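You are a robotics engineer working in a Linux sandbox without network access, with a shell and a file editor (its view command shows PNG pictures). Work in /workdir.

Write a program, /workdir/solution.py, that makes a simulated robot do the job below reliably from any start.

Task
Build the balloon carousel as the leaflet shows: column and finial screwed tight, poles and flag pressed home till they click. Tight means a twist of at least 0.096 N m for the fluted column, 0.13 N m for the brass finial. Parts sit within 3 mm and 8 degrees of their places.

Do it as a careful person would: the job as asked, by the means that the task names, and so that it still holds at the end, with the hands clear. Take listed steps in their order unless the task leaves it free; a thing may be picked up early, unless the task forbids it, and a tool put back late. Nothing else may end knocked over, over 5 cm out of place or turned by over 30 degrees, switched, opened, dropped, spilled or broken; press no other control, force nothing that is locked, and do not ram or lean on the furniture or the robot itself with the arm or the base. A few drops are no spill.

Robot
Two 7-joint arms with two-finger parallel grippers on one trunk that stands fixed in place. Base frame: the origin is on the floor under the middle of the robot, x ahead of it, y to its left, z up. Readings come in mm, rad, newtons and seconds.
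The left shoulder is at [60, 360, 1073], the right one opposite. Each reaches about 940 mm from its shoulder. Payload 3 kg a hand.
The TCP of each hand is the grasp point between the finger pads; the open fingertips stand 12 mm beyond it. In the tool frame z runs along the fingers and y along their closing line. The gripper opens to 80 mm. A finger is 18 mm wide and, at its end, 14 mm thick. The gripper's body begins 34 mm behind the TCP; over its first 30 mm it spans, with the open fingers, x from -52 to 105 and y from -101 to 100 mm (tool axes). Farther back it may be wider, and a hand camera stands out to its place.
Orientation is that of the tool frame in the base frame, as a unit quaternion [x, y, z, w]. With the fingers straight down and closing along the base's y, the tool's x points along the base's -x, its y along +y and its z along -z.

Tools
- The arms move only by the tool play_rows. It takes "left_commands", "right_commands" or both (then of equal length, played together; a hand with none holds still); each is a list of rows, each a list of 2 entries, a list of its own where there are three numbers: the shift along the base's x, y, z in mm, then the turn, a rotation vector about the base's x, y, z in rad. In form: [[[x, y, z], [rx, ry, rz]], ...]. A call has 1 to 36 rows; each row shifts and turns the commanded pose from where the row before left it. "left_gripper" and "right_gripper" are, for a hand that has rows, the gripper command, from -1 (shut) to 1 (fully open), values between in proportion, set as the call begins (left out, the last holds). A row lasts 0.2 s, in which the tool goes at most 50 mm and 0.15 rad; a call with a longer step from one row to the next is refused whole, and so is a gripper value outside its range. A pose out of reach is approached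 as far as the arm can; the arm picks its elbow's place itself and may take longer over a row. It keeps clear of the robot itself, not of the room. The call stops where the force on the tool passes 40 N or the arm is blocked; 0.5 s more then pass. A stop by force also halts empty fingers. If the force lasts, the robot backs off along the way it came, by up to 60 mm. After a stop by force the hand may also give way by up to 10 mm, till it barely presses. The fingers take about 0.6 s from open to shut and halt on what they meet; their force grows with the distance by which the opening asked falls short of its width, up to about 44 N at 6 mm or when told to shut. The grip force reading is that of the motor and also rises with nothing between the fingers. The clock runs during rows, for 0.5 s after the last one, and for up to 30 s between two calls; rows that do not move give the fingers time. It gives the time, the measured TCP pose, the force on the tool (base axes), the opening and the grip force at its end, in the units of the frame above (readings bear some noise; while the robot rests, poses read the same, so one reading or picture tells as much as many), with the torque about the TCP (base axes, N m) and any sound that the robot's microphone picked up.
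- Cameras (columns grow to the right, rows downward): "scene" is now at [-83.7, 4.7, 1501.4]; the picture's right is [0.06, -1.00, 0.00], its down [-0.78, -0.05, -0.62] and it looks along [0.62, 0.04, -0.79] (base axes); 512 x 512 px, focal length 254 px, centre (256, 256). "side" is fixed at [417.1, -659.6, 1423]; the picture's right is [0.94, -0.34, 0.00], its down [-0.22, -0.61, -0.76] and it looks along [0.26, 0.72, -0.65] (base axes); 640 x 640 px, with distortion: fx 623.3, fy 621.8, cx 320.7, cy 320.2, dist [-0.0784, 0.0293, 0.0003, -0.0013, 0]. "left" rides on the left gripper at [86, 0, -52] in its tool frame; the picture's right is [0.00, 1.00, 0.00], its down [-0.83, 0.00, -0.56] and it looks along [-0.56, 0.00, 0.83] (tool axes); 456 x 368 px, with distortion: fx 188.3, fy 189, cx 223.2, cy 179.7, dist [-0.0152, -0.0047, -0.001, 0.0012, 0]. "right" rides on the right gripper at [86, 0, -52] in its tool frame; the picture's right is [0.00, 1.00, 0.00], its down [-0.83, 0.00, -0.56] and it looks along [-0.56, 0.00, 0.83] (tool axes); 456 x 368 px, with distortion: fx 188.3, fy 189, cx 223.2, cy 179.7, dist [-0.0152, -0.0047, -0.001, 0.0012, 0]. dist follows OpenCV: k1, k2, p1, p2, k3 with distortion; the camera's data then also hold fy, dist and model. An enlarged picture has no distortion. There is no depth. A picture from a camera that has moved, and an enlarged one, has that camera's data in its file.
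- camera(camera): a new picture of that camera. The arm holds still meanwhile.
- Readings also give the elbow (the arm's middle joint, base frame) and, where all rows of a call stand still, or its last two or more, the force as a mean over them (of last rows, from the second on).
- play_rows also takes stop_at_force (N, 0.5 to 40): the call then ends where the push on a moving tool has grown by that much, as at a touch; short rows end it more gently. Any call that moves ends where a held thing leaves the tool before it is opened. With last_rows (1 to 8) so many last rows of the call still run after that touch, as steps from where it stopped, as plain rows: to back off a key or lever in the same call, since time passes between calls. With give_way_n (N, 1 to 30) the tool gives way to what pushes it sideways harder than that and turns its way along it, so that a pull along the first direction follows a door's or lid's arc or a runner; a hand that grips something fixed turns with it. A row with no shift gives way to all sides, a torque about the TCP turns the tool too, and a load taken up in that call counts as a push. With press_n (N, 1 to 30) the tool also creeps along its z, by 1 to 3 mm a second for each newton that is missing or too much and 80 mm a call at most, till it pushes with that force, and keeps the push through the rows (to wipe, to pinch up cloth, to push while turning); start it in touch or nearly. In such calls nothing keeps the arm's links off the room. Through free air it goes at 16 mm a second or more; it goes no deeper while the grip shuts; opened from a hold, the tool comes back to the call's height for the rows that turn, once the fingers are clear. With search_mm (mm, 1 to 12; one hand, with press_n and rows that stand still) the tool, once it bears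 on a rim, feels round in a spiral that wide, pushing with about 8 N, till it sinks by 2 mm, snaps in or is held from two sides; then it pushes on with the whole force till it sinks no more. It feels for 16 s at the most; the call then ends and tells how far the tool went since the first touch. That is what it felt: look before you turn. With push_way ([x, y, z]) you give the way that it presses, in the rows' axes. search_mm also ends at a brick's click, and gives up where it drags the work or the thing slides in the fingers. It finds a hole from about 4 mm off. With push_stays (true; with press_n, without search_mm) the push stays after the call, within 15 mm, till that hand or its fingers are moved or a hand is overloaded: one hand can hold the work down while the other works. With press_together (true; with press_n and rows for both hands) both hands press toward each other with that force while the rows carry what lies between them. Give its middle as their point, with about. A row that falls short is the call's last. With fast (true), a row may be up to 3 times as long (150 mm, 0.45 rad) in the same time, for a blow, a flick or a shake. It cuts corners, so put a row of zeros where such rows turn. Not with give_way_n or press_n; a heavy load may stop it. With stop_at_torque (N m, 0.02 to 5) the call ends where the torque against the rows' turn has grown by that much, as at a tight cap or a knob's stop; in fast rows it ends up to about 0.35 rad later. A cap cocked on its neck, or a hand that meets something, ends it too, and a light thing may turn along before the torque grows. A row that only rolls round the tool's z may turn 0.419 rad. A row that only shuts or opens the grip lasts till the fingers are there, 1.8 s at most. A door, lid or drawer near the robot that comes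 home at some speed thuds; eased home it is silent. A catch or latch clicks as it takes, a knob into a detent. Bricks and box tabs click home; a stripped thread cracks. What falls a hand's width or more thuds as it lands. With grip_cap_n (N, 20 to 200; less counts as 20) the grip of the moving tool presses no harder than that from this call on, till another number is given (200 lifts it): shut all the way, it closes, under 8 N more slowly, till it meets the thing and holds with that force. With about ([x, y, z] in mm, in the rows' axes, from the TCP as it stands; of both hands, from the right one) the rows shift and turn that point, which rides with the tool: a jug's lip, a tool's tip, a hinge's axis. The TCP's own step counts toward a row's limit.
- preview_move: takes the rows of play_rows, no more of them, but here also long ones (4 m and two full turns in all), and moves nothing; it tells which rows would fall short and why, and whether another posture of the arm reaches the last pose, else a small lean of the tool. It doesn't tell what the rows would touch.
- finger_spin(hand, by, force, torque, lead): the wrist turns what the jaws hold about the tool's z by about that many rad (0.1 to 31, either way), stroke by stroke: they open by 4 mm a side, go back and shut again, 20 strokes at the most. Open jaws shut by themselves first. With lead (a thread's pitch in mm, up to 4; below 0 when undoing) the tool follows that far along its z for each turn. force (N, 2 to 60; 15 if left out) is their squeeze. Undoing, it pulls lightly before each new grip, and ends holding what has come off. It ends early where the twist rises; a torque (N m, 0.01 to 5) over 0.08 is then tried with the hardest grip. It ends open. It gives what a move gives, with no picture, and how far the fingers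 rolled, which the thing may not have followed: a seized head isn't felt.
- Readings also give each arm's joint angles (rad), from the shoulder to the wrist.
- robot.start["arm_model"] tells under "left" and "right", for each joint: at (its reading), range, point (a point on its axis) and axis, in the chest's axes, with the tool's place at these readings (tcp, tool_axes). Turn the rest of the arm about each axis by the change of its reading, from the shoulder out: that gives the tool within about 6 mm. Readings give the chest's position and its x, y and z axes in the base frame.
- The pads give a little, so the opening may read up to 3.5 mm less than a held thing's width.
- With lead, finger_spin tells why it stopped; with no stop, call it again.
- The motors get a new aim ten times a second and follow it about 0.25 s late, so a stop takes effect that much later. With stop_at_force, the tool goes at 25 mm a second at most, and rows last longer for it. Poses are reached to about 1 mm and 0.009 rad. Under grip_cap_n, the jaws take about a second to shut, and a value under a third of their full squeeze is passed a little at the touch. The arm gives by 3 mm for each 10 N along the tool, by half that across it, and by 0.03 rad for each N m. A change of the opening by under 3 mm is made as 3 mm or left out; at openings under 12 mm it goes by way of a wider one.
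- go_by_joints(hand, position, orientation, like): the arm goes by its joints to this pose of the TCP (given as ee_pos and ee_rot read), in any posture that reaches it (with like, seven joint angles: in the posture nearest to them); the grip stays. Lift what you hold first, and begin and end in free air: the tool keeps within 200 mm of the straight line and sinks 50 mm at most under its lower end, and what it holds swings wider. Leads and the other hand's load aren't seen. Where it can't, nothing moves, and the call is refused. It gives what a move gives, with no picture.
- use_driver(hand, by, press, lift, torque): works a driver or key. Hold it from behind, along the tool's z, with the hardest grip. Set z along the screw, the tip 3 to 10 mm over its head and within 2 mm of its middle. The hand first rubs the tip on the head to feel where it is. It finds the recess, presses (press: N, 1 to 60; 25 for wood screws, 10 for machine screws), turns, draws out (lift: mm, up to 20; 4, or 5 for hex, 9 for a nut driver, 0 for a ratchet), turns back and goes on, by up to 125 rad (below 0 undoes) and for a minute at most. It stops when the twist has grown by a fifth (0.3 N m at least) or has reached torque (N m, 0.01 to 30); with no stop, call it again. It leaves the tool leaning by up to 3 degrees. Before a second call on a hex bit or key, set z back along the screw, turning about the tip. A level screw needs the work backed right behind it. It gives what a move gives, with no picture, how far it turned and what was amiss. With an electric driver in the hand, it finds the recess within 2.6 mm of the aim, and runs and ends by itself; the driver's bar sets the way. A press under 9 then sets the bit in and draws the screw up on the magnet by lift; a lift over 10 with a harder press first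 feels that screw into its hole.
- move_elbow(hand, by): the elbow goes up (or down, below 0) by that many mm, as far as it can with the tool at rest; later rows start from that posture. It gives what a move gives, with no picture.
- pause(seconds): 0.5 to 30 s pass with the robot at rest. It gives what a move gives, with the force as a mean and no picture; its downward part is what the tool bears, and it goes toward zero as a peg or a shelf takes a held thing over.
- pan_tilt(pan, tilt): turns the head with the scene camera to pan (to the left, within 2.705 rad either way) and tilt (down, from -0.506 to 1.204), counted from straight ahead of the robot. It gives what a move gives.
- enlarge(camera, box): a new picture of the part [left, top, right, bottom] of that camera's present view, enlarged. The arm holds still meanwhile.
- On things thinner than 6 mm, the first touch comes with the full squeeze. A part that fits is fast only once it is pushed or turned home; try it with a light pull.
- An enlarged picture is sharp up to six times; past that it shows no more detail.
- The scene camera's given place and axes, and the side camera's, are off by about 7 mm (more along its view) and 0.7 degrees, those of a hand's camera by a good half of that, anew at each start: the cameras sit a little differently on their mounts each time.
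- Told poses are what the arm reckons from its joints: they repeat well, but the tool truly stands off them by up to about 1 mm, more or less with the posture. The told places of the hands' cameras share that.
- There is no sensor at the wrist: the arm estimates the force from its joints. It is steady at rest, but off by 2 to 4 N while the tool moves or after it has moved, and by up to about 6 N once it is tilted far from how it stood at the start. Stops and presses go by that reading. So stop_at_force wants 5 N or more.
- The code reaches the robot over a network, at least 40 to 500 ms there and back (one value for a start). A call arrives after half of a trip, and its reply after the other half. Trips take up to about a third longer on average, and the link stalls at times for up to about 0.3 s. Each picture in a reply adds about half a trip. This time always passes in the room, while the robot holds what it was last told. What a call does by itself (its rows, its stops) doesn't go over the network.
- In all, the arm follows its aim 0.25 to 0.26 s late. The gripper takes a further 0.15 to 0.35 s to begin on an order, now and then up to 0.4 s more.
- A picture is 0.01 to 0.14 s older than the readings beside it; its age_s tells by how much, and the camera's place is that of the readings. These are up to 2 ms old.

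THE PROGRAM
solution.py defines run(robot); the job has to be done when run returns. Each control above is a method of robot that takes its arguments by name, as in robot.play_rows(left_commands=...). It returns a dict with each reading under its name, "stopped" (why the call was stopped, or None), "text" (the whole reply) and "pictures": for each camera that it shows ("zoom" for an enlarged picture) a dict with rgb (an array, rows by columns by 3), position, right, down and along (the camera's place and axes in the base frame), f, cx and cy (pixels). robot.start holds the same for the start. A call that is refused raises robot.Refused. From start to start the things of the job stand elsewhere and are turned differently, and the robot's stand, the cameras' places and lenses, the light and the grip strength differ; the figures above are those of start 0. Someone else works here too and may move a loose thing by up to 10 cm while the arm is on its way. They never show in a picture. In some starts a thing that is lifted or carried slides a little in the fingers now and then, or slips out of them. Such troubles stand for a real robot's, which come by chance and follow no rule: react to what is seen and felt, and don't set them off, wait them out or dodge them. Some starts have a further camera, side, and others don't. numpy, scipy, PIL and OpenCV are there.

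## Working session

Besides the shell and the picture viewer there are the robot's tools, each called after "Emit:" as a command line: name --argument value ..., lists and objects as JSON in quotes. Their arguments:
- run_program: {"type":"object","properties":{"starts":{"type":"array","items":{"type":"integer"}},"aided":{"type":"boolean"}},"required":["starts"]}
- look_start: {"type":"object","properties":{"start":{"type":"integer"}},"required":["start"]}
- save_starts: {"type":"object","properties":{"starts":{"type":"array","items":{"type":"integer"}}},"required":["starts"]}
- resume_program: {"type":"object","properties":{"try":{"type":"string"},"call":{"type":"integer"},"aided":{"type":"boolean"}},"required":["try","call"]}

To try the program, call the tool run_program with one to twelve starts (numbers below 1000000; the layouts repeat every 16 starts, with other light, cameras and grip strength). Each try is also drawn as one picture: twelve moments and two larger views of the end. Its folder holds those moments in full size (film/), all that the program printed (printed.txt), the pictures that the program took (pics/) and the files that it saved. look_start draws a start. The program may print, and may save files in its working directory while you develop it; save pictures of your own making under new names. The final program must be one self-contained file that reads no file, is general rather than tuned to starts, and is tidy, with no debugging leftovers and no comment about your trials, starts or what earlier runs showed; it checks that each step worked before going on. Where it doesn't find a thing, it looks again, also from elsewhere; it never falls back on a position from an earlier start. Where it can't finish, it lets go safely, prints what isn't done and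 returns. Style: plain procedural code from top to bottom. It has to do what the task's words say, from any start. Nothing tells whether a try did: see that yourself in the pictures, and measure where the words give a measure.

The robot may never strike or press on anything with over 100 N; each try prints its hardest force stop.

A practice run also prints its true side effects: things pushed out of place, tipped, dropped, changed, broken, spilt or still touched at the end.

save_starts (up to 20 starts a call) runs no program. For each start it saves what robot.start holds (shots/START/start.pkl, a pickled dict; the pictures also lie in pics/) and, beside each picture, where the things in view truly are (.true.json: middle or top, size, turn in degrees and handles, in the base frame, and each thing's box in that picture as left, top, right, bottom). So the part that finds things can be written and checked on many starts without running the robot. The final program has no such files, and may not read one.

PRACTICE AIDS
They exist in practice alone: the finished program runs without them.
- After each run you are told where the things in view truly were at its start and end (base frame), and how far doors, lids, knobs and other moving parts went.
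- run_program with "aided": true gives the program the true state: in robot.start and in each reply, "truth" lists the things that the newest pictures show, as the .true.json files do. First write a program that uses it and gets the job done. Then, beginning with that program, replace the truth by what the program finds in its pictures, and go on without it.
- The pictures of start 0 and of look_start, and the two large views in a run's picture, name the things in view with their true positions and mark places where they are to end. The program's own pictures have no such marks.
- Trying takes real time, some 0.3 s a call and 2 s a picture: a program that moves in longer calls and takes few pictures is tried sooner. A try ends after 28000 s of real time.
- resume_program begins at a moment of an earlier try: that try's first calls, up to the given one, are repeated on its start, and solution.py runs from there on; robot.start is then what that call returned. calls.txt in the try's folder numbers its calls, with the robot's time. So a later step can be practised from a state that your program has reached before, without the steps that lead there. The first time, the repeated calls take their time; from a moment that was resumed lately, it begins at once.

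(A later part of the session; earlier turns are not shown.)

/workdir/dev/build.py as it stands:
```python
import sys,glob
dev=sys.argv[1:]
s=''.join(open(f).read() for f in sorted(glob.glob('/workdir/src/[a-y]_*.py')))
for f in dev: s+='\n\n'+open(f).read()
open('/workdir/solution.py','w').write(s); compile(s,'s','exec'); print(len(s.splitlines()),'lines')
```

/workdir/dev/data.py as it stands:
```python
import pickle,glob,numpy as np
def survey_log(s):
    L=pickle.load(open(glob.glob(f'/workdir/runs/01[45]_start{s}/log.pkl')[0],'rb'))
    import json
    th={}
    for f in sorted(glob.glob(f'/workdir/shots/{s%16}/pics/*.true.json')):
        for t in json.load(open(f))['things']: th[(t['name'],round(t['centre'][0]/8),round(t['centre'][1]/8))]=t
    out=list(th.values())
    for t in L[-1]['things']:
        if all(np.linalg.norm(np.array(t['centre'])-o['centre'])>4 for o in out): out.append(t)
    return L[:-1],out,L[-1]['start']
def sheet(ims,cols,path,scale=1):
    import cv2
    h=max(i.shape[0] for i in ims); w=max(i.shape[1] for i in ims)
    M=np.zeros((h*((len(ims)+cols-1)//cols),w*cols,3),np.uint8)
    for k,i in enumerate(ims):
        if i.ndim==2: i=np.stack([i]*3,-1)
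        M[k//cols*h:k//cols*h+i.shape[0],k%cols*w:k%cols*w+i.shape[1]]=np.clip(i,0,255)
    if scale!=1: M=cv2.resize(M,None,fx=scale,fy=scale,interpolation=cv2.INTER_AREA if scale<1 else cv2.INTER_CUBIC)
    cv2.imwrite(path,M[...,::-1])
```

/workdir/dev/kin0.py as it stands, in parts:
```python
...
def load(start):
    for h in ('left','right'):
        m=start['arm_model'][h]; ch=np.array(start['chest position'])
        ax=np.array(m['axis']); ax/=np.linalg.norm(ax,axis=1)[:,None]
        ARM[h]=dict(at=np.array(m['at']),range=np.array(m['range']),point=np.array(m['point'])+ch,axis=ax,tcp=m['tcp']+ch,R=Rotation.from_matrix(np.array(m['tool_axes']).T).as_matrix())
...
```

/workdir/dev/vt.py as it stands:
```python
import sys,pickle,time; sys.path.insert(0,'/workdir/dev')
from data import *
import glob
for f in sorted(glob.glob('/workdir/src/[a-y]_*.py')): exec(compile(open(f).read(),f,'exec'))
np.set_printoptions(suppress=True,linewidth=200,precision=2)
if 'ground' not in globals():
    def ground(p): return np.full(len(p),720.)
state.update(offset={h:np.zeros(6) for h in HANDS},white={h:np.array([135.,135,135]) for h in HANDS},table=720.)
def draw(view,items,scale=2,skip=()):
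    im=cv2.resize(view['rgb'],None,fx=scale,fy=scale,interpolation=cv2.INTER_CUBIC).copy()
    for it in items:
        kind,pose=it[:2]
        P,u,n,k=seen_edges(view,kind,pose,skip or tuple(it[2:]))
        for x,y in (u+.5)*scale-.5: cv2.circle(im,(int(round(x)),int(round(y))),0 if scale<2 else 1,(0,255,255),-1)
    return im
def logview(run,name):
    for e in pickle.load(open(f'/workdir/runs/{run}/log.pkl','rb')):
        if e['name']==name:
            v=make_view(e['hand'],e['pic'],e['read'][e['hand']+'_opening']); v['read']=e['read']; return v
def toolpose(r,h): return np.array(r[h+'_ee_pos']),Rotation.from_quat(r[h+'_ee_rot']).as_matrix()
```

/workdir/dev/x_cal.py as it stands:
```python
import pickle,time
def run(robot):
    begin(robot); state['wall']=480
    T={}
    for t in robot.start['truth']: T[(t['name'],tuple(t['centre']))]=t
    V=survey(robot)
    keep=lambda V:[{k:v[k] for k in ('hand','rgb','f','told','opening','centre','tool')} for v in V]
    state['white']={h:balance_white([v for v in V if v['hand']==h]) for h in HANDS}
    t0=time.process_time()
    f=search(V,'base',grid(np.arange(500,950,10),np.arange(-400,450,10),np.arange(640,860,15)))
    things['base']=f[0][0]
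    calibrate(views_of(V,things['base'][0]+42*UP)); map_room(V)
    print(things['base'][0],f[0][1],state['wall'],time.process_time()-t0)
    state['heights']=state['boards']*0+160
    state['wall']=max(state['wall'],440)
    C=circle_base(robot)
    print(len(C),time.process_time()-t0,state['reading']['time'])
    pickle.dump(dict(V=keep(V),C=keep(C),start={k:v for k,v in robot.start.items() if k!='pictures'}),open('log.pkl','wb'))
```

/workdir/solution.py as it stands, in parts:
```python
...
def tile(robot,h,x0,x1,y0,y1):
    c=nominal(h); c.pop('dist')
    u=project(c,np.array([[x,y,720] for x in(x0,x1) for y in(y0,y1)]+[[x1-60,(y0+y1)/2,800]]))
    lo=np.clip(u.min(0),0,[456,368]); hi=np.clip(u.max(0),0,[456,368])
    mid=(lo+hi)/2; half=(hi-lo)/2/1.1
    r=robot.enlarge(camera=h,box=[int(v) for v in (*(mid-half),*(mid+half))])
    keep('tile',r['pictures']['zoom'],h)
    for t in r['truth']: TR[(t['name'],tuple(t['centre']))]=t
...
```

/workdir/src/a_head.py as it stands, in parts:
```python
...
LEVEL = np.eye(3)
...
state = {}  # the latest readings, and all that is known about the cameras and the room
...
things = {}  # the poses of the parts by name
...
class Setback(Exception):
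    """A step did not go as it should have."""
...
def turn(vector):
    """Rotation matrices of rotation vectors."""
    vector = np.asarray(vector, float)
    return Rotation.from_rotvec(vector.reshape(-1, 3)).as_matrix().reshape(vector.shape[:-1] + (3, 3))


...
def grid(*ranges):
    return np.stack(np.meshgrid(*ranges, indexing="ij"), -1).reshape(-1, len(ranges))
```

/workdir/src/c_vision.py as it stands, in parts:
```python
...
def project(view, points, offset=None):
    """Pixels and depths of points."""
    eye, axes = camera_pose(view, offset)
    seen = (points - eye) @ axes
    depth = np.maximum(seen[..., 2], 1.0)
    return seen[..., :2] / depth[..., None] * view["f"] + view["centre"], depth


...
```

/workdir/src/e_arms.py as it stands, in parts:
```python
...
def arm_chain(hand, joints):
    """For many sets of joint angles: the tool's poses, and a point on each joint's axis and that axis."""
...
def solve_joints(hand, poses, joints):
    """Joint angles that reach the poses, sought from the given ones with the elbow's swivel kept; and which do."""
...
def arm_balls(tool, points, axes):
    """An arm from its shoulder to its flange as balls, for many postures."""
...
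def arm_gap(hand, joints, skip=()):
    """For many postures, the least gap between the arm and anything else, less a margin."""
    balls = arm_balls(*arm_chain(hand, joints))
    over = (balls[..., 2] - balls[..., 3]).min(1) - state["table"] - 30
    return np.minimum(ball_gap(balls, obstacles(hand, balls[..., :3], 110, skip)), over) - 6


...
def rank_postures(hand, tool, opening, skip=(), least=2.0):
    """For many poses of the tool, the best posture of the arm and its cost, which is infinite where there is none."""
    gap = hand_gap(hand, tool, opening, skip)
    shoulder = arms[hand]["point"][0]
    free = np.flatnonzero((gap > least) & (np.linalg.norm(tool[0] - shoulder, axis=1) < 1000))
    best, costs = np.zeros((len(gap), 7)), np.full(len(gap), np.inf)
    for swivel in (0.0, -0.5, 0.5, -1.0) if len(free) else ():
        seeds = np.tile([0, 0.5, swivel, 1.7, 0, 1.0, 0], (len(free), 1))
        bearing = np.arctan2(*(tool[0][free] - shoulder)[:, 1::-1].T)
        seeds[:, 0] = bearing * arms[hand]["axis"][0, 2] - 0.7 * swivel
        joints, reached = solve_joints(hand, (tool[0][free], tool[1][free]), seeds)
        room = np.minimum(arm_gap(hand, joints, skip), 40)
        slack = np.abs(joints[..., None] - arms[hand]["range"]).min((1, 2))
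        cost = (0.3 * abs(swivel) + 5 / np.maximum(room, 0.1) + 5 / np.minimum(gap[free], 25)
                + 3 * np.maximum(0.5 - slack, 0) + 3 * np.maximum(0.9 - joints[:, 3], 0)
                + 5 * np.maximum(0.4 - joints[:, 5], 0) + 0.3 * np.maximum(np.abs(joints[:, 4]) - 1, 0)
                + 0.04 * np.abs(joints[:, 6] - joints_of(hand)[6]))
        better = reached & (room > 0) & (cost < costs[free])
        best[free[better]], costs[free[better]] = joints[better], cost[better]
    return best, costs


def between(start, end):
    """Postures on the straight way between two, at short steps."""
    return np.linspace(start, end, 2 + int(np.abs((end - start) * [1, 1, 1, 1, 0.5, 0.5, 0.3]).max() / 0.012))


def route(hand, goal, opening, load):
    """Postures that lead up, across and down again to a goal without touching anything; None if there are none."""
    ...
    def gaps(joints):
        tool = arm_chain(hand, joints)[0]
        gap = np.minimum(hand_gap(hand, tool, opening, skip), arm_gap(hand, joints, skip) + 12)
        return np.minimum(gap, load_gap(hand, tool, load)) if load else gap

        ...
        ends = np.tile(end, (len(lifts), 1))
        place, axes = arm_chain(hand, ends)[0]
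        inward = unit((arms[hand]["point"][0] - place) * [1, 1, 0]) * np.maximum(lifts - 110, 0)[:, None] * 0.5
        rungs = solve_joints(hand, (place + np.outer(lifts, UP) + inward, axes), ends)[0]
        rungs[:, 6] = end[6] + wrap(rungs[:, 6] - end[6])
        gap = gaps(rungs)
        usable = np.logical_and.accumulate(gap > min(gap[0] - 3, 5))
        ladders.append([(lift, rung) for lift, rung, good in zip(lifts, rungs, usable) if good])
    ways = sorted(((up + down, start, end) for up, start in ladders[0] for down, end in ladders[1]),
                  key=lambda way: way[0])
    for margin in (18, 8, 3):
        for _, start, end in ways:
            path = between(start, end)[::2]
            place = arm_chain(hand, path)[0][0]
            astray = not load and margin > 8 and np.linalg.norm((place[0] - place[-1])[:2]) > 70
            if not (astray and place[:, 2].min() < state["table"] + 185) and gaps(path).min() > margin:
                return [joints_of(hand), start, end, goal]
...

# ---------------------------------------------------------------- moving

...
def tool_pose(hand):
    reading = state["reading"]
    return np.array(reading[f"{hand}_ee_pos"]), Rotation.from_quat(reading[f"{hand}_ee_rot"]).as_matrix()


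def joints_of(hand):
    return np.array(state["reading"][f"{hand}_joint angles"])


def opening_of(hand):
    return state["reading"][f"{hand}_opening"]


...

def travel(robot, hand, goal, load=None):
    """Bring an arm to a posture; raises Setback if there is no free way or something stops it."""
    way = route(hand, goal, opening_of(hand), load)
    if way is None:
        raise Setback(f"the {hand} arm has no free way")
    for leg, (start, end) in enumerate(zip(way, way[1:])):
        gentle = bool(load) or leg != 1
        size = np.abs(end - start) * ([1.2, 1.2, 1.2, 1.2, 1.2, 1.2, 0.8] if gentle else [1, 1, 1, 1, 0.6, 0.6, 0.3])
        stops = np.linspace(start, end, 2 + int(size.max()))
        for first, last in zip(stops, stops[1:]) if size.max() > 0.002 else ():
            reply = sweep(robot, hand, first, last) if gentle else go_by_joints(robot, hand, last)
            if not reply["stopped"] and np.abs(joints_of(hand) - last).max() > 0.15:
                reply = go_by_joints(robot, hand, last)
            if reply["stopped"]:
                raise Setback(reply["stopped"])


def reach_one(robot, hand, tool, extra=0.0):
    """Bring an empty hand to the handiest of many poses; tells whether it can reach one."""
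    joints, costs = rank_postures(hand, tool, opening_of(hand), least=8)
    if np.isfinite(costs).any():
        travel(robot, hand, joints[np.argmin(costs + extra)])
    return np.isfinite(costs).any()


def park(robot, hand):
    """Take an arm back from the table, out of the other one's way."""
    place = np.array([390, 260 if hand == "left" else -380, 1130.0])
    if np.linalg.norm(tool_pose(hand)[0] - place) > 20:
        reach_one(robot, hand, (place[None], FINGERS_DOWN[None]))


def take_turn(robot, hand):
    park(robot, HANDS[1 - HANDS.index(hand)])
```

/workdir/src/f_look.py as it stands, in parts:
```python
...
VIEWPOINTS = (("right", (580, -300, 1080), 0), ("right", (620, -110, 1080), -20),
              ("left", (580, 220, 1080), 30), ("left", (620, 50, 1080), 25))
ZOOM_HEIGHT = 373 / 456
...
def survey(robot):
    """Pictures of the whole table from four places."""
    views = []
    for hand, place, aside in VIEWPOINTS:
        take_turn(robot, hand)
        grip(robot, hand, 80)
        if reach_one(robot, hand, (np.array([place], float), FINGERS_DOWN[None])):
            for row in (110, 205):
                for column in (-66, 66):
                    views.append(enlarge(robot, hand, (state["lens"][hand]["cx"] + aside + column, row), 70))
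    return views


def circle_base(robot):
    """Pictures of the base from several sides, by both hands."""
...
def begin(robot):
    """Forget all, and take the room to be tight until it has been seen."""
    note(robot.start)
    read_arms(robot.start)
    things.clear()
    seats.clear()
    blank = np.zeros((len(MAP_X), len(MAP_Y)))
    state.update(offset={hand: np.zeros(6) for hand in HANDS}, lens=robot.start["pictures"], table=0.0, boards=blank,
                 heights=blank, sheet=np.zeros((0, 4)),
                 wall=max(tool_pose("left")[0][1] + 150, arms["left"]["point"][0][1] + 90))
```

```bash
cd /workdir && python3 - <<'E'
import sys; sys.path.insert(0,'/workdir/dev')
exec(open('/workdir/dev/vt.py').read())
ims=[]
for s in (8,0,2,12):
    st=pickle.load(open(f'/workdir/shots/{s}/start.pkl','rb'))
    for cam in ('left','scene'):
        c=st['pictures'][cam]; im=cv2.resize(c['rgb'],None,fx=1.5,fy=1.5,interpolation=cv2.INTER_CUBIC)
        import lib0
        for y,col in ((440,(255,0,0)),(490,(0,255,0)),(540,(0,0,255)),(590,(255,255,0))):
            for z in (0,720):
                P=np.array([[x,y,z] for x in (np.arange(100,700,50) if z==0 else np.arange(550,1100,50))],float)
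                for u,v in lib0.project(c,P)*1.5: cv2.circle(im,(int(u),int(v)),1,col,-1)
        ims.append(im[:450,300:] if cam=='left' else im[150:600,:384])
sheet(ims,4,'/tmp/m2.png',1)
E
```

```text
(no output)
```

View /tmp/m2.png

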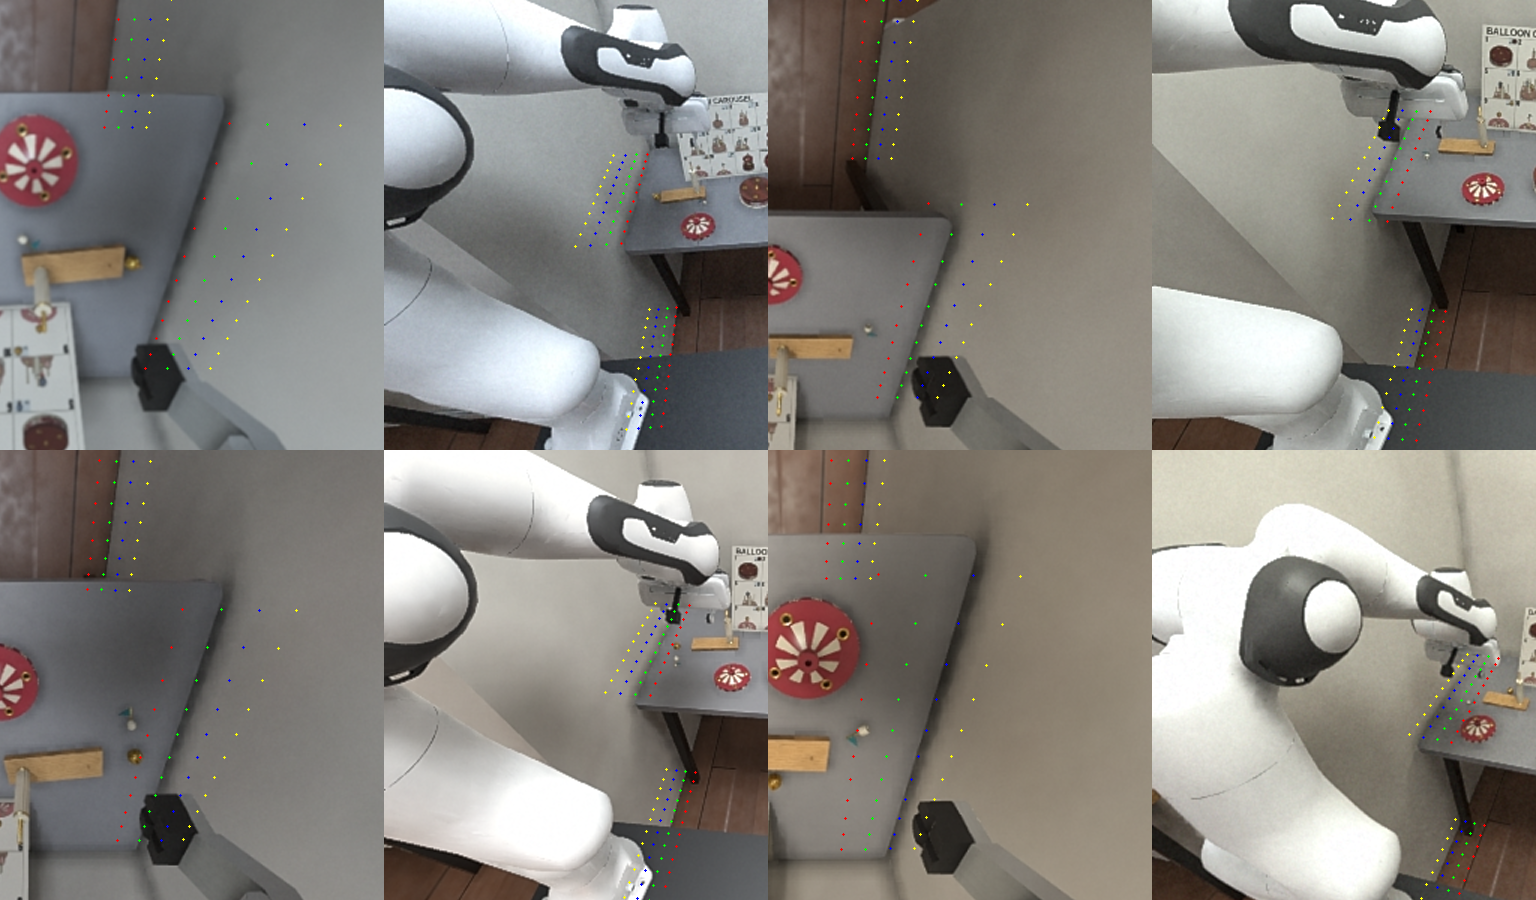

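```bash
cd /workdir && python3 - <<'E'
s=open('src/e_arms.py').read()
i=s.index('def park(')
s=s[:i]+'''def park(robot, hand):
    """Take an arm back from the table, out of the other one's way."""
    places = grid([400, 460, 520, 580], [160, 210, 260, 320, 380], [1160])
    extra = (places[:, 0] - 1.5 * places[:, 1]) / 150
    places[:, 1] *= np.sign(arms[hand]["point"][0, 1])
    if tool_pose(hand)[0][2] < 1150:
        reach_one(robot, hand, (places, np.tile(FINGERS_DOWN, (len(places), 1, 1))), extra)


def take_turn(robot, hand):
    park(robot, HANDS[1 - HANDS.index(hand)])
'''
open('src/e_arms.py','w').write(s)
s=open('src/f_look.py').read()
s=s.replace('''("left", (580, 220, 1080), 30), ("left", (620, 50, 1080), 25))''','''("left", (600, 170, 1080), 55), ("left", (620, 20, 1080), 25))''')
i=s.index('    state.update(offset={hand')
s=s[:i]+'''    balls = arm_balls(*arm_chain("left", joints_of("left")[None]))[0]
    state.update(offset={hand: np.zeros(6) for hand in HANDS}, lens=robot.start["pictures"], table=0.0, boards=blank,
                 heights=blank, sheet=np.zeros((0, 4)), wall=(balls[:, 1] + balls[:, 3]).max() + 12)
'''
open('src/f_look.py','w').write(s)
s=open('dev/x_cal.py').read()
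s=s.replace("; state['wall']=480","").replace("state['wall']=max(state['wall'],440)","state['wall']=max(state['wall']+20,453)")
open('dev/x_cal.py','w').write(s)
E
python3 - <<'E'
import sys; sys.path.insert(0,'/workdir/dev')
exec(open('/workdir/dev/vt.py').read())
# a kinematic stand-in for the robot, to check plans without the simulator
class Fake:
    def __init__(s,start): s.start=start; s.r=dict(start); s.n=0
    def set(s,h,q):
        p,R=arm_chain(h,q[None])[0]; s.r=dict(s.r); s.r[h+'_joint angles']=q; s.r[h+'_ee_pos']=p[0]; s.r[h+'_ee_rot']=Rotation.from_matrix(R[0]).as_quat(); return s.r
    def go_by_joints(s,hand,position,orientation,like): print('  gbj',hand,np.round(position),np.round(like,2)); return s.set(hand,np.array(like))
    def play_rows(s,**k):
        h='left' if 'left_commands' in k else 'right'; rows=np.array(k[h+'_commands']); q=joints_of(h)[None]; p,R=tool_pose(h)
        for d,w in rows: p=p+d; R=turn(w)@R; q=solve_joints(h,(p[None],R[None]),q)[0]
        print('  rows',h,len(rows),p.round()); return s.set(h,q[0])
enlarge=lambda *a:None
for s in (10,8):
    r=Fake(pickle.load(open(f'/workdir/shots/{s}/start.pkl','rb'))); begin(r); t0=time.time()
    print(s,len(survey(r)),time.time()-t0)
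    state['table']=720;state['heights']=state['boards']*0+160; things['base']=(np.array([780,80,720.]),LEVEL)
    print(len(circle_base(r)),time.time()-t0)
E
```

```text
Traceback (most recent call last):
  File "<stdin>", line 16, in <module>
  File "/workdir/src/f_look.py", line 48, in survey
    take_turn(robot, hand)
    ~~~~~~~~~^^^^^^^^^^^^^
  File "/workdir/src/e_arms.py", line 266, in take_turn
    park(robot, HANDS[1 - HANDS.index(hand)])
    ~~~~^^^^^^^^^^^^^^^^^^^^^^^^^^^^^^^^^^^^^
  File "/workdir/src/e_arms.py", line 260, in park
    places[:, 1] *= np.sign(arms[hand]["point"][0, 1])
numpy._core._exceptions._UFuncOutputCastingError: Cannot cast ufunc 'multiply' output from dtype('float64') to dtype('int64') with casting rule 'same_kind'
```

```bash
cd /workdir && sed -i 's/return np.stack(np.meshgrid(\*ranges, indexing="ij"), -1).reshape(-1, len(ranges))/return np.stack(np.meshgrid(*ranges, indexing="ij"), -1).reshape(-1, len(ranges)).astype(float)/' src/a_head.py && cat > dev/fake.py <<'E'
exec(open('/workdir/dev/vt.py').read())
# a kinematic stand-in for the robot, to check plans without the simulator
class Fake:
    def __init__(s,start): s.start=start; s.r=dict(start); s.n=0; s.say=True
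    def set(s,h,q):
        p,R=arm_chain(h,q[None])[0]; s.r=dict(s.r); s.r[h+'_joint angles']=q; s.r[h+'_ee_pos']=p[0]; s.r[h+'_ee_rot']=Rotation.from_matrix(R[0]).as_quat(); return s.r
    def go_by_joints(s,hand,position,orientation,like):
        if s.say: print('  gbj',hand,np.round(position),np.round(like,2))
        return s.set(hand,np.array(like))
    def play_rows(s,**k):
        h='left' if 'left_commands' in k else 'right'; rows=np.array(k[h+'_commands']); q=joints_of(h)[None]; p,R=tool_pose(h)
        for d,w in rows: p=p+d; R=turn(w)@R; q=solve_joints(h,(p[None],R[None]),q)[0]
        if s.say and rows.any(): print('  rows',h,len(rows),p.round())
        if h+'_gripper' in k: s.r=dict(s.r); s.r[h+'_opening']=40*(k[h+'_gripper']+1)
        return s.set(h,q[0])
E
python3 - <<'E'
exec(open('/workdir/dev/fake.py').read())
enlarge=lambda *a:None
for s in (10,8):
    r=Fake(pickle.load(open(f'/workdir/shots/{s}/start.pkl','rb'))); begin(r); t0=time.time()
    print(s,len(survey(r)),time.time()-t0)
    state['table']=720;state['heights']=state['boards']*0+160; things['base']=(np.array([780,80,720.]),LEVEL)
    print(len(circle_base(r)),time.time()-t0)
E
```

```text
Traceback (most recent call last):
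  File "<stdin>", line 5, in <module>
  File "/workdir/src/f_look.py", line 48, in survey
    take_turn(robot, hand)
    ~~~~~~~~~^^^^^^^^^^^^^
  File "/workdir/src/e_arms.py", line 266, in take_turn
    park(robot, HANDS[1 - HANDS.index(hand)])
    ~~~~^^^^^^^^^^^^^^^^^^^^^^^^^^^^^^^^^^^^^
  File "/workdir/src/e_arms.py", line 262, in park
    reach_one(robot, hand, (places, np.tile(FINGERS_DOWN, (len(places), 1, 1))), extra)
    ~~~~~~~~~^^^^^^^^^^^^^^^^^^^^^^^^^^^^^^^^^^^^^^^^^^^^^^^^^^^^^^^^^^^^^^^^^^^^^^^^^^
  File "/workdir/src/e_arms.py", line 252, in reach_one
    travel(robot, hand, joints[np.argmin(costs + extra)])
    ~~~~~~^^^^^^^^^^^^^^^^^^^^^^^^^^^^^^^^^^^^^^^^^^^^^^^
  File "/workdir/src/e_arms.py", line 235, in travel
    raise Setback(f"the {hand} arm has no free way")
Setback: the left arm has no free way
```

```bash
cd /workdir && python3 - <<'E'
exec(open('/workdir/dev/fake.py').read())
r=Fake(pickle.load(open(f'/workdir/shots/10/start.pkl','rb'))); begin(r)
print(state['wall'],joints_of('left'))
places = grid([400, 460, 520, 580], [160, 210, 260, 320, 380], [1160])
J,c=rank_postures('left',(places,np.tile(FINGERS_DOWN,(20,1,1))),80)
for p,j,k in zip(places,J,c):
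    if np.isfinite(k): 
        path=between(joints_of('left'),j)
        print(p,j,k,arm_gap('left',path)[::8].round())
E
```

```text
452.56546614330625 [ 0.2   0.21  0.07  2.   -0.02  0.93  0.27]
[ 400.  160. 1160.] [-0.09 -0.61  0.5   2.35  0.28  1.35  0.27] 0.5547353808683513 [ 6.  1. -3. -4. -4. -2.  3.  9. 18.]
[ 400.  210. 1160.] [-0.23 -0.69  0.5   2.4   0.32  1.38  0.11] 0.4815290257001798 [ 6. -1. -6. -8. -8. -4.  2. 11. 22. 36.]
[ 400.  260. 1160.] [-0.37 -0.76  0.5   2.44  0.34  1.41 -0.05] 0.4880253726382327 [  6.  -3.  -9. -11. -11.  -6.   1.  12.  27.  44.  54.]
[ 400.  320. 1160.] [-0.55 -0.81  0.5   2.46  0.36  1.43 -0.24] 0.7217079398368279 [  6.  -5. -12. -15. -13.  -8.   3.   2.   2.   5.  10.]
[ 460.  160. 1160.] [-0.12 -0.41  0.5   2.21  0.2   1.3   0.29] 0.601665103375997 [ 6.  0. -3. -3. -1.  5. 13.]
[ 460.  210. 1160.] [-0.24 -0.48  0.5   2.27  0.23  1.32  0.15] 0.5214628406849242 [ 6. -2. -6. -8. -5.  1. 11. 24.]
[ 460.  260. 1160.] [-0.36 -0.54  0.5   2.3   0.26  1.33  0.01] 0.48541383604630767 [  6.  -4. -10. -11.  -8.  -1.  11.  27.]
[ 460.  320. 1160.] [-0.52 -0.58  0.5   2.33  0.27  1.34 -0.15] 1.4571612778376883 [  6.  -6. -13. -15. -12.  -3.   2.   1.   3.]
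[ 520.  160. 1160.] [-0.14 -0.22  0.5   2.05  0.11  1.28  0.32] 0.7731272960950366 [ 6. -0. -2. -1.  6.]
[ 520.  210. 1160.] [-0.24 -0.28  0.5   2.11  0.14  1.29  0.2 ] 0.7068027560294796 [ 6. -3. -7. -6. -0. 11.]
[ 520.  260. 1160.] [-0.35 -0.33  0.5   2.14  0.16  1.29  0.08] 0.6211620323835347 [  6.  -5. -11. -11.  -5.   7.]
[ 580.  160. 1160.] [-0.14 -0.02  0.5   1.86  0.01  1.3   0.36] 1.973592890883246 [ 6.  1. -1. -1.  1.]
```

```bash
cd /workdir && python3 - <<'E'
s=open('src/e_arms.py').read()
s=s.replace('''                + 0.04 * np.abs(joints[:, 6] - joints_of(hand)[6]))''','''                + np.abs(joints - joints_of(hand)) @ [0, 0, 0.2, 0, 0, 0, 0.04])''')
s=s.replace('''def travel(robot, hand, goal, load=None):
    """Bring an arm to a posture; raises Setback if there is no free way or something stops it."""
    way = route(hand, goal, opening_of(hand), load)
    if way is None:
        raise Setback(f"the {hand} arm has no free way")
    for leg''','''def travel(robot, hand, way, load=None):
    """Take an arm along a route."""
    for leg''')
s=s.replace('''    if np.isfinite(costs).any():
        travel(robot, hand, joints[np.argmin(costs + extra)])
    return np.isfinite(costs).any()
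''','''    for choice in cheapest(costs + extra, 8):
        way = route(hand, joints[choice], opening_of(hand), None)
        if way:
            travel(robot, hand, way)
            return True
    return False
''')
s=s.replace('''def between(start''','''def cheapest(costs, count):
    return [choice for choice in np.argsort(costs)[:count] if np.isfinite(costs[choice])]


def between(start''')
open('src/e_arms.py','w').write(s)
E
python3 - <<'E'
exec(open('/workdir/dev/fake.py').read())
enlarge=lambda *a:None
for s in (10,8):
    r=Fake(pickle.load(open(f'/workdir/shots/{s}/start.pkl','rb'))); begin(r); t0=time.time()
    print(s,len(survey(r)),time.time()-t0)
    state['table']=720;state['heights']=state['boards']*0+160; things['base']=(np.array([780,80,720.]),LEVEL)
    print(len(circle_base(r)),time.time()-t0)
E
```

```text
  gbj left [ 400.  210. 1160.] [-0.23 -0.69  0.5   2.4   0.32  1.38  0.11]
  gbj right [ 580. -300. 1080.] [ 0.12 -0.08  0.    2.14  0.    1.08  0.11]
  gbj right [ 620. -110. 1080.] [0.42 0.19 0.   1.8  0.   1.15 0.42]
  gbj right [ 400. -380. 1160.] [-0.06 -0.7   0.    2.48  0.    1.36 -0.06]
  gbj left [ 516.  129. 1177.] [ 0.16 -0.19  0.25  2.01  0.16  1.29  0.33]
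  gbj left [ 620.   20. 1080.] [ 0.55  0.32  0.    1.61 -0.    1.21  0.55]
10 12 1.2298400402069092
  gbj left [749.  42. 906.] [ 0.43  0.86  0.    1.2  -0.    1.09  1.33]
  gbj left [726.  97. 904.] [ 0.38  0.67  0.    1.54 -0.01  0.88  0.08]
  gbj left [774. 114. 910.] [ 0.35  0.88  0.    1.14 -0.09  1.17 -1.01]
  gbj left [803.  94. 912.] [ 0.37  0.91  0.    1.1  -0.13  1.04 -2.17]
  gbj left [784.  79. 914.] [ 0.38  0.74  0.    1.46 -0.11  0.65 -2.85]
  gbj left [ 627.  197. 1139.] [ 0.   -0.01  0.25  1.95  0.12  1.03 -1.45]
  gbj left [ 400.  260. 1160.] [-0.37 -0.76  0.5   2.44  0.34  1.41 -0.05]
  gbj right [ 637. -189. 1131.] [ 0.32  0.1   0.    1.8  -0.1   1.2   0.56]
  gbj right [686. 120. 918.] [ 0.69  0.9   0.    1.11 -0.21  1.04  1.19]
  gbj right [726.  63. 904.] [ 0.57  0.96  0.    1.02 -0.02  1.1   0.28]
  gbj right [769.  17. 921.] [ 0.47  1.02  0.    0.87  0.09  1.18 -0.96]
  rows right 1 [769.  17. 901.]
  rows right 1 [769.  17. 921.]
  gbj right [750.  98. 930.] [ 0.68  1.04  0.    0.89 -0.59  1.08 -1.67]
  rows right 1 [750.  98. 910.]
  gbj right [753.  76. 912.] [ 0.57  0.85  0.    1.34 -0.4   0.52 -2.42]
10 2.8369343280792236
  gbj left [ 400.  320. 1160.] [-0.55 -0.81  0.5   2.46  0.36  1.43 -0.24]
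  gbj right [ 580. -300. 1080.] [ 0.12 -0.08  0.    2.14  0.    1.08  0.11]
  gbj right [ 620. -110. 1080.] [0.42 0.19 0.   1.8  0.   1.15 0.42]
  gbj right [ 400. -380. 1160.] [-0.06 -0.7   0.    2.48  0.    1.36 -0.06]
  gbj left [ 529.  206. 1188.] [-0.   -0.24  0.25  2.04  0.18  1.32  0.15]
  gbj left [ 620.   20. 1080.] [ 0.55  0.32  0.    1.61 -0.    1.21  0.55]
8 12 0.7247610092163086
  gbj left [749.  42. 906.] [ 0.43  0.86  0.    1.2  -0.    1.09  1.33]
  gbj left [726.  97. 904.] [ 0.38  0.67  0.    1.55 -0.01  0.88  0.08]
  gbj left [774. 114. 910.] [ 0.35  0.87  0.    1.14 -0.09  1.17 -1.01]
  gbj left [803.  94. 912.] [ 0.37  0.91  0.    1.1  -0.13  1.04 -2.17]
  gbj left [784.  79. 914.] [ 0.38  0.74  0.    1.46 -0.11  0.65 -2.85]
  rows left 1 [784.  79. 934.]
  gbj left [ 629.  248. 1153.] [-0.09 -0.05  0.25  1.96  0.13  1.06 -1.55]
  gbj left [ 400.  320. 1160.] [-0.55 -0.81  0.5   2.46  0.36  1.43 -0.24]
  gbj right [ 637. -189. 1131.] [ 0.32  0.1   0.    1.8  -0.1   1.2   0.56]
  gbj right [686. 120. 918.] [ 0.69  0.9   0.    1.11 -0.21  1.04  1.19]
  gbj right [726.  63. 904.] [ 0.57  0.96  0.    1.03 -0.02  1.1   0.28]
  gbj right [769.  17. 921.] [ 0.47  1.02  0.    0.88  0.09  1.18 -0.96]
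  rows right 1 [769.  17. 901.]
  rows right 1 [769.  17. 921.]
  gbj right [750.  98. 930.] [ 0.68  1.04  0.    0.89 -0.59  1.08 -1.67]
  rows right 1 [750.  98. 910.]
  gbj right [753.  76. 912.] [ 0.57  0.85  0.    1.34 -0.4   0.52 -2.42]
10 1.8691513538360596
```

```bash
cd /workdir && python3 - <<'E'
s=open('src/e_arms.py').read()
i=s.index('    ways = sorted(((up + down'); j=s.index('# ---------------------------------------------------------------- moving')
s=s[:i]+'''    ways = sorted(((up + down + 500 * bend, start, end, bend) for up, start in ladders[0] for down, end in ladders[1]
                   for bend in (0, 0.2)), key=lambda way: way[0])
    for margin in (18, 8, 3):
        for _, start, end, bend in ways:
            way = [start, (start + end) / 2 + bend * np.eye(7)[0], end] if bend else [start, end]
            path = np.concatenate([between(*leg) for leg in zip(way, way[1:])])[::2]
            place = arm_chain(hand, path)[0][0]
            high = load or np.linalg.norm((place[0] - place[-1])[:2]) < 70 or place[:, 2].min() > state["table"] + 185
            if (high or margin < 8) and gaps(path[::5]).min() > margin and gaps(path).min() > margin:
                return [joints_of(hand), *way, goal]
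    return None


'''+s[j:]
s=s.replace("gentle = bool(load) or leg != 1","gentle = bool(load) or leg in (0, len(way) - 2)")
open('src/e_arms.py','w').write(s)
E
python3 - <<'E'
exec(open('/workdir/dev/fake.py').read())
enlarge=lambda *a:None
for s in range(16):
    r=Fake(pickle.load(open(f'/workdir/shots/{s}/start.pkl','rb'))); begin(r); t0=time.time(); r.say=s==10
    print(s,len(survey(r)),time.time()-t0)
E
python3 dev/build.py dev/x_cal.py
```

```text
0 16 0.2946279048919678
1 16 0.31510472297668457
2 16 0.3195760250091553
3 16 0.1488945484161377
4 16 0.2974722385406494
5 16 0.29236936569213867
6 16 0.43218421936035156
7 16 0.29219770431518555
8 16 0.666407585144043
9 16 0.22015976905822754
  gbj left [ 500.  194. 1130.] [ 0.02 -0.3   0.28  2.23  0.17  1.18  0.01]
  gbj left [ 400.  320. 1160.] [-0.55 -0.81  0.5   2.46  0.36  1.43 -0.24]
  gbj right [ 580. -300. 1080.] [ 0.12 -0.08  0.    2.14  0.    1.08  0.11]
  gbj right [ 620. -110. 1080.] [0.42 0.19 0.   1.8  0.   1.15 0.42]
  gbj right [ 400. -380. 1160.] [-0.06 -0.7   0.    2.48  0.    1.36 -0.06]
  gbj left [ 489.  116. 1188.] [ 0.2  -0.24  0.25  2.04  0.18  1.32  0.15]
  gbj left [ 620.   20. 1080.] [ 0.55  0.32  0.    1.61 -0.    1.21  0.55]
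10 12 1.1901352405548096
11 16 0.29056549072265625
12 16 0.14055776596069336
13 16 0.2945137023925781
14 16 0.46875524520874023
15 16 0.14534568786621094
1088 lines
```

```bash
cd /workdir && python3 - <<'E'
s=open('src/f_look.py').read()
s=s.replace('''        if reach_one(robot, hand, (np.array([place], float), FINGERS_DOWN[None])):
''','''        places = place + np.outer(np.arange(3), [15, -25 * np.sign(place[1]), 0])
        if reach_one(robot, hand, (places, np.tile(FINGERS_DOWN, (3, 1, 1))), np.arange(3)):
''')
open('src/f_look.py','w').write(s)
E
python3 - <<'E'
exec(open('/workdir/dev/fake.py').read())
enlarge=lambda *a:None
for s in (8,10):
    r=Fake(pickle.load(open(f'/workdir/shots/{s}/start.pkl','rb'))); begin(r); t0=time.time(); r.say=s==10
    print(s,len(survey(r)),time.time()-t0)
E
python3 dev/build.py dev/x_cal.py
```

```text
8 16 0.6902527809143066
  gbj left [ 500.  194. 1130.] [ 0.02 -0.3   0.28  2.23  0.17  1.18  0.01]
  gbj left [ 400.  320. 1160.] [-0.55 -0.81  0.5   2.46  0.36  1.43 -0.24]
  gbj right [ 580. -300. 1080.] [ 0.12 -0.08  0.    2.14  0.    1.08  0.11]
  gbj right [ 620. -110. 1080.] [0.42 0.19 0.   1.8  0.   1.15 0.42]
  gbj right [ 400. -380. 1160.] [-0.06 -0.7   0.    2.48  0.    1.36 -0.06]
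  gbj left [ 488.  156. 1177.] [ 0.12 -0.3   0.25  2.12  0.18  1.3   0.08]
  gbj left [ 630.  120. 1080.] [0.4  0.21 0.   1.78 0.   1.16 0.4 ]
  gbj left [ 620.   20. 1080.] [ 0.55  0.32  0.    1.61 -0.    1.21  0.55]
10 16 1.8045239448547363
1089 lines
```

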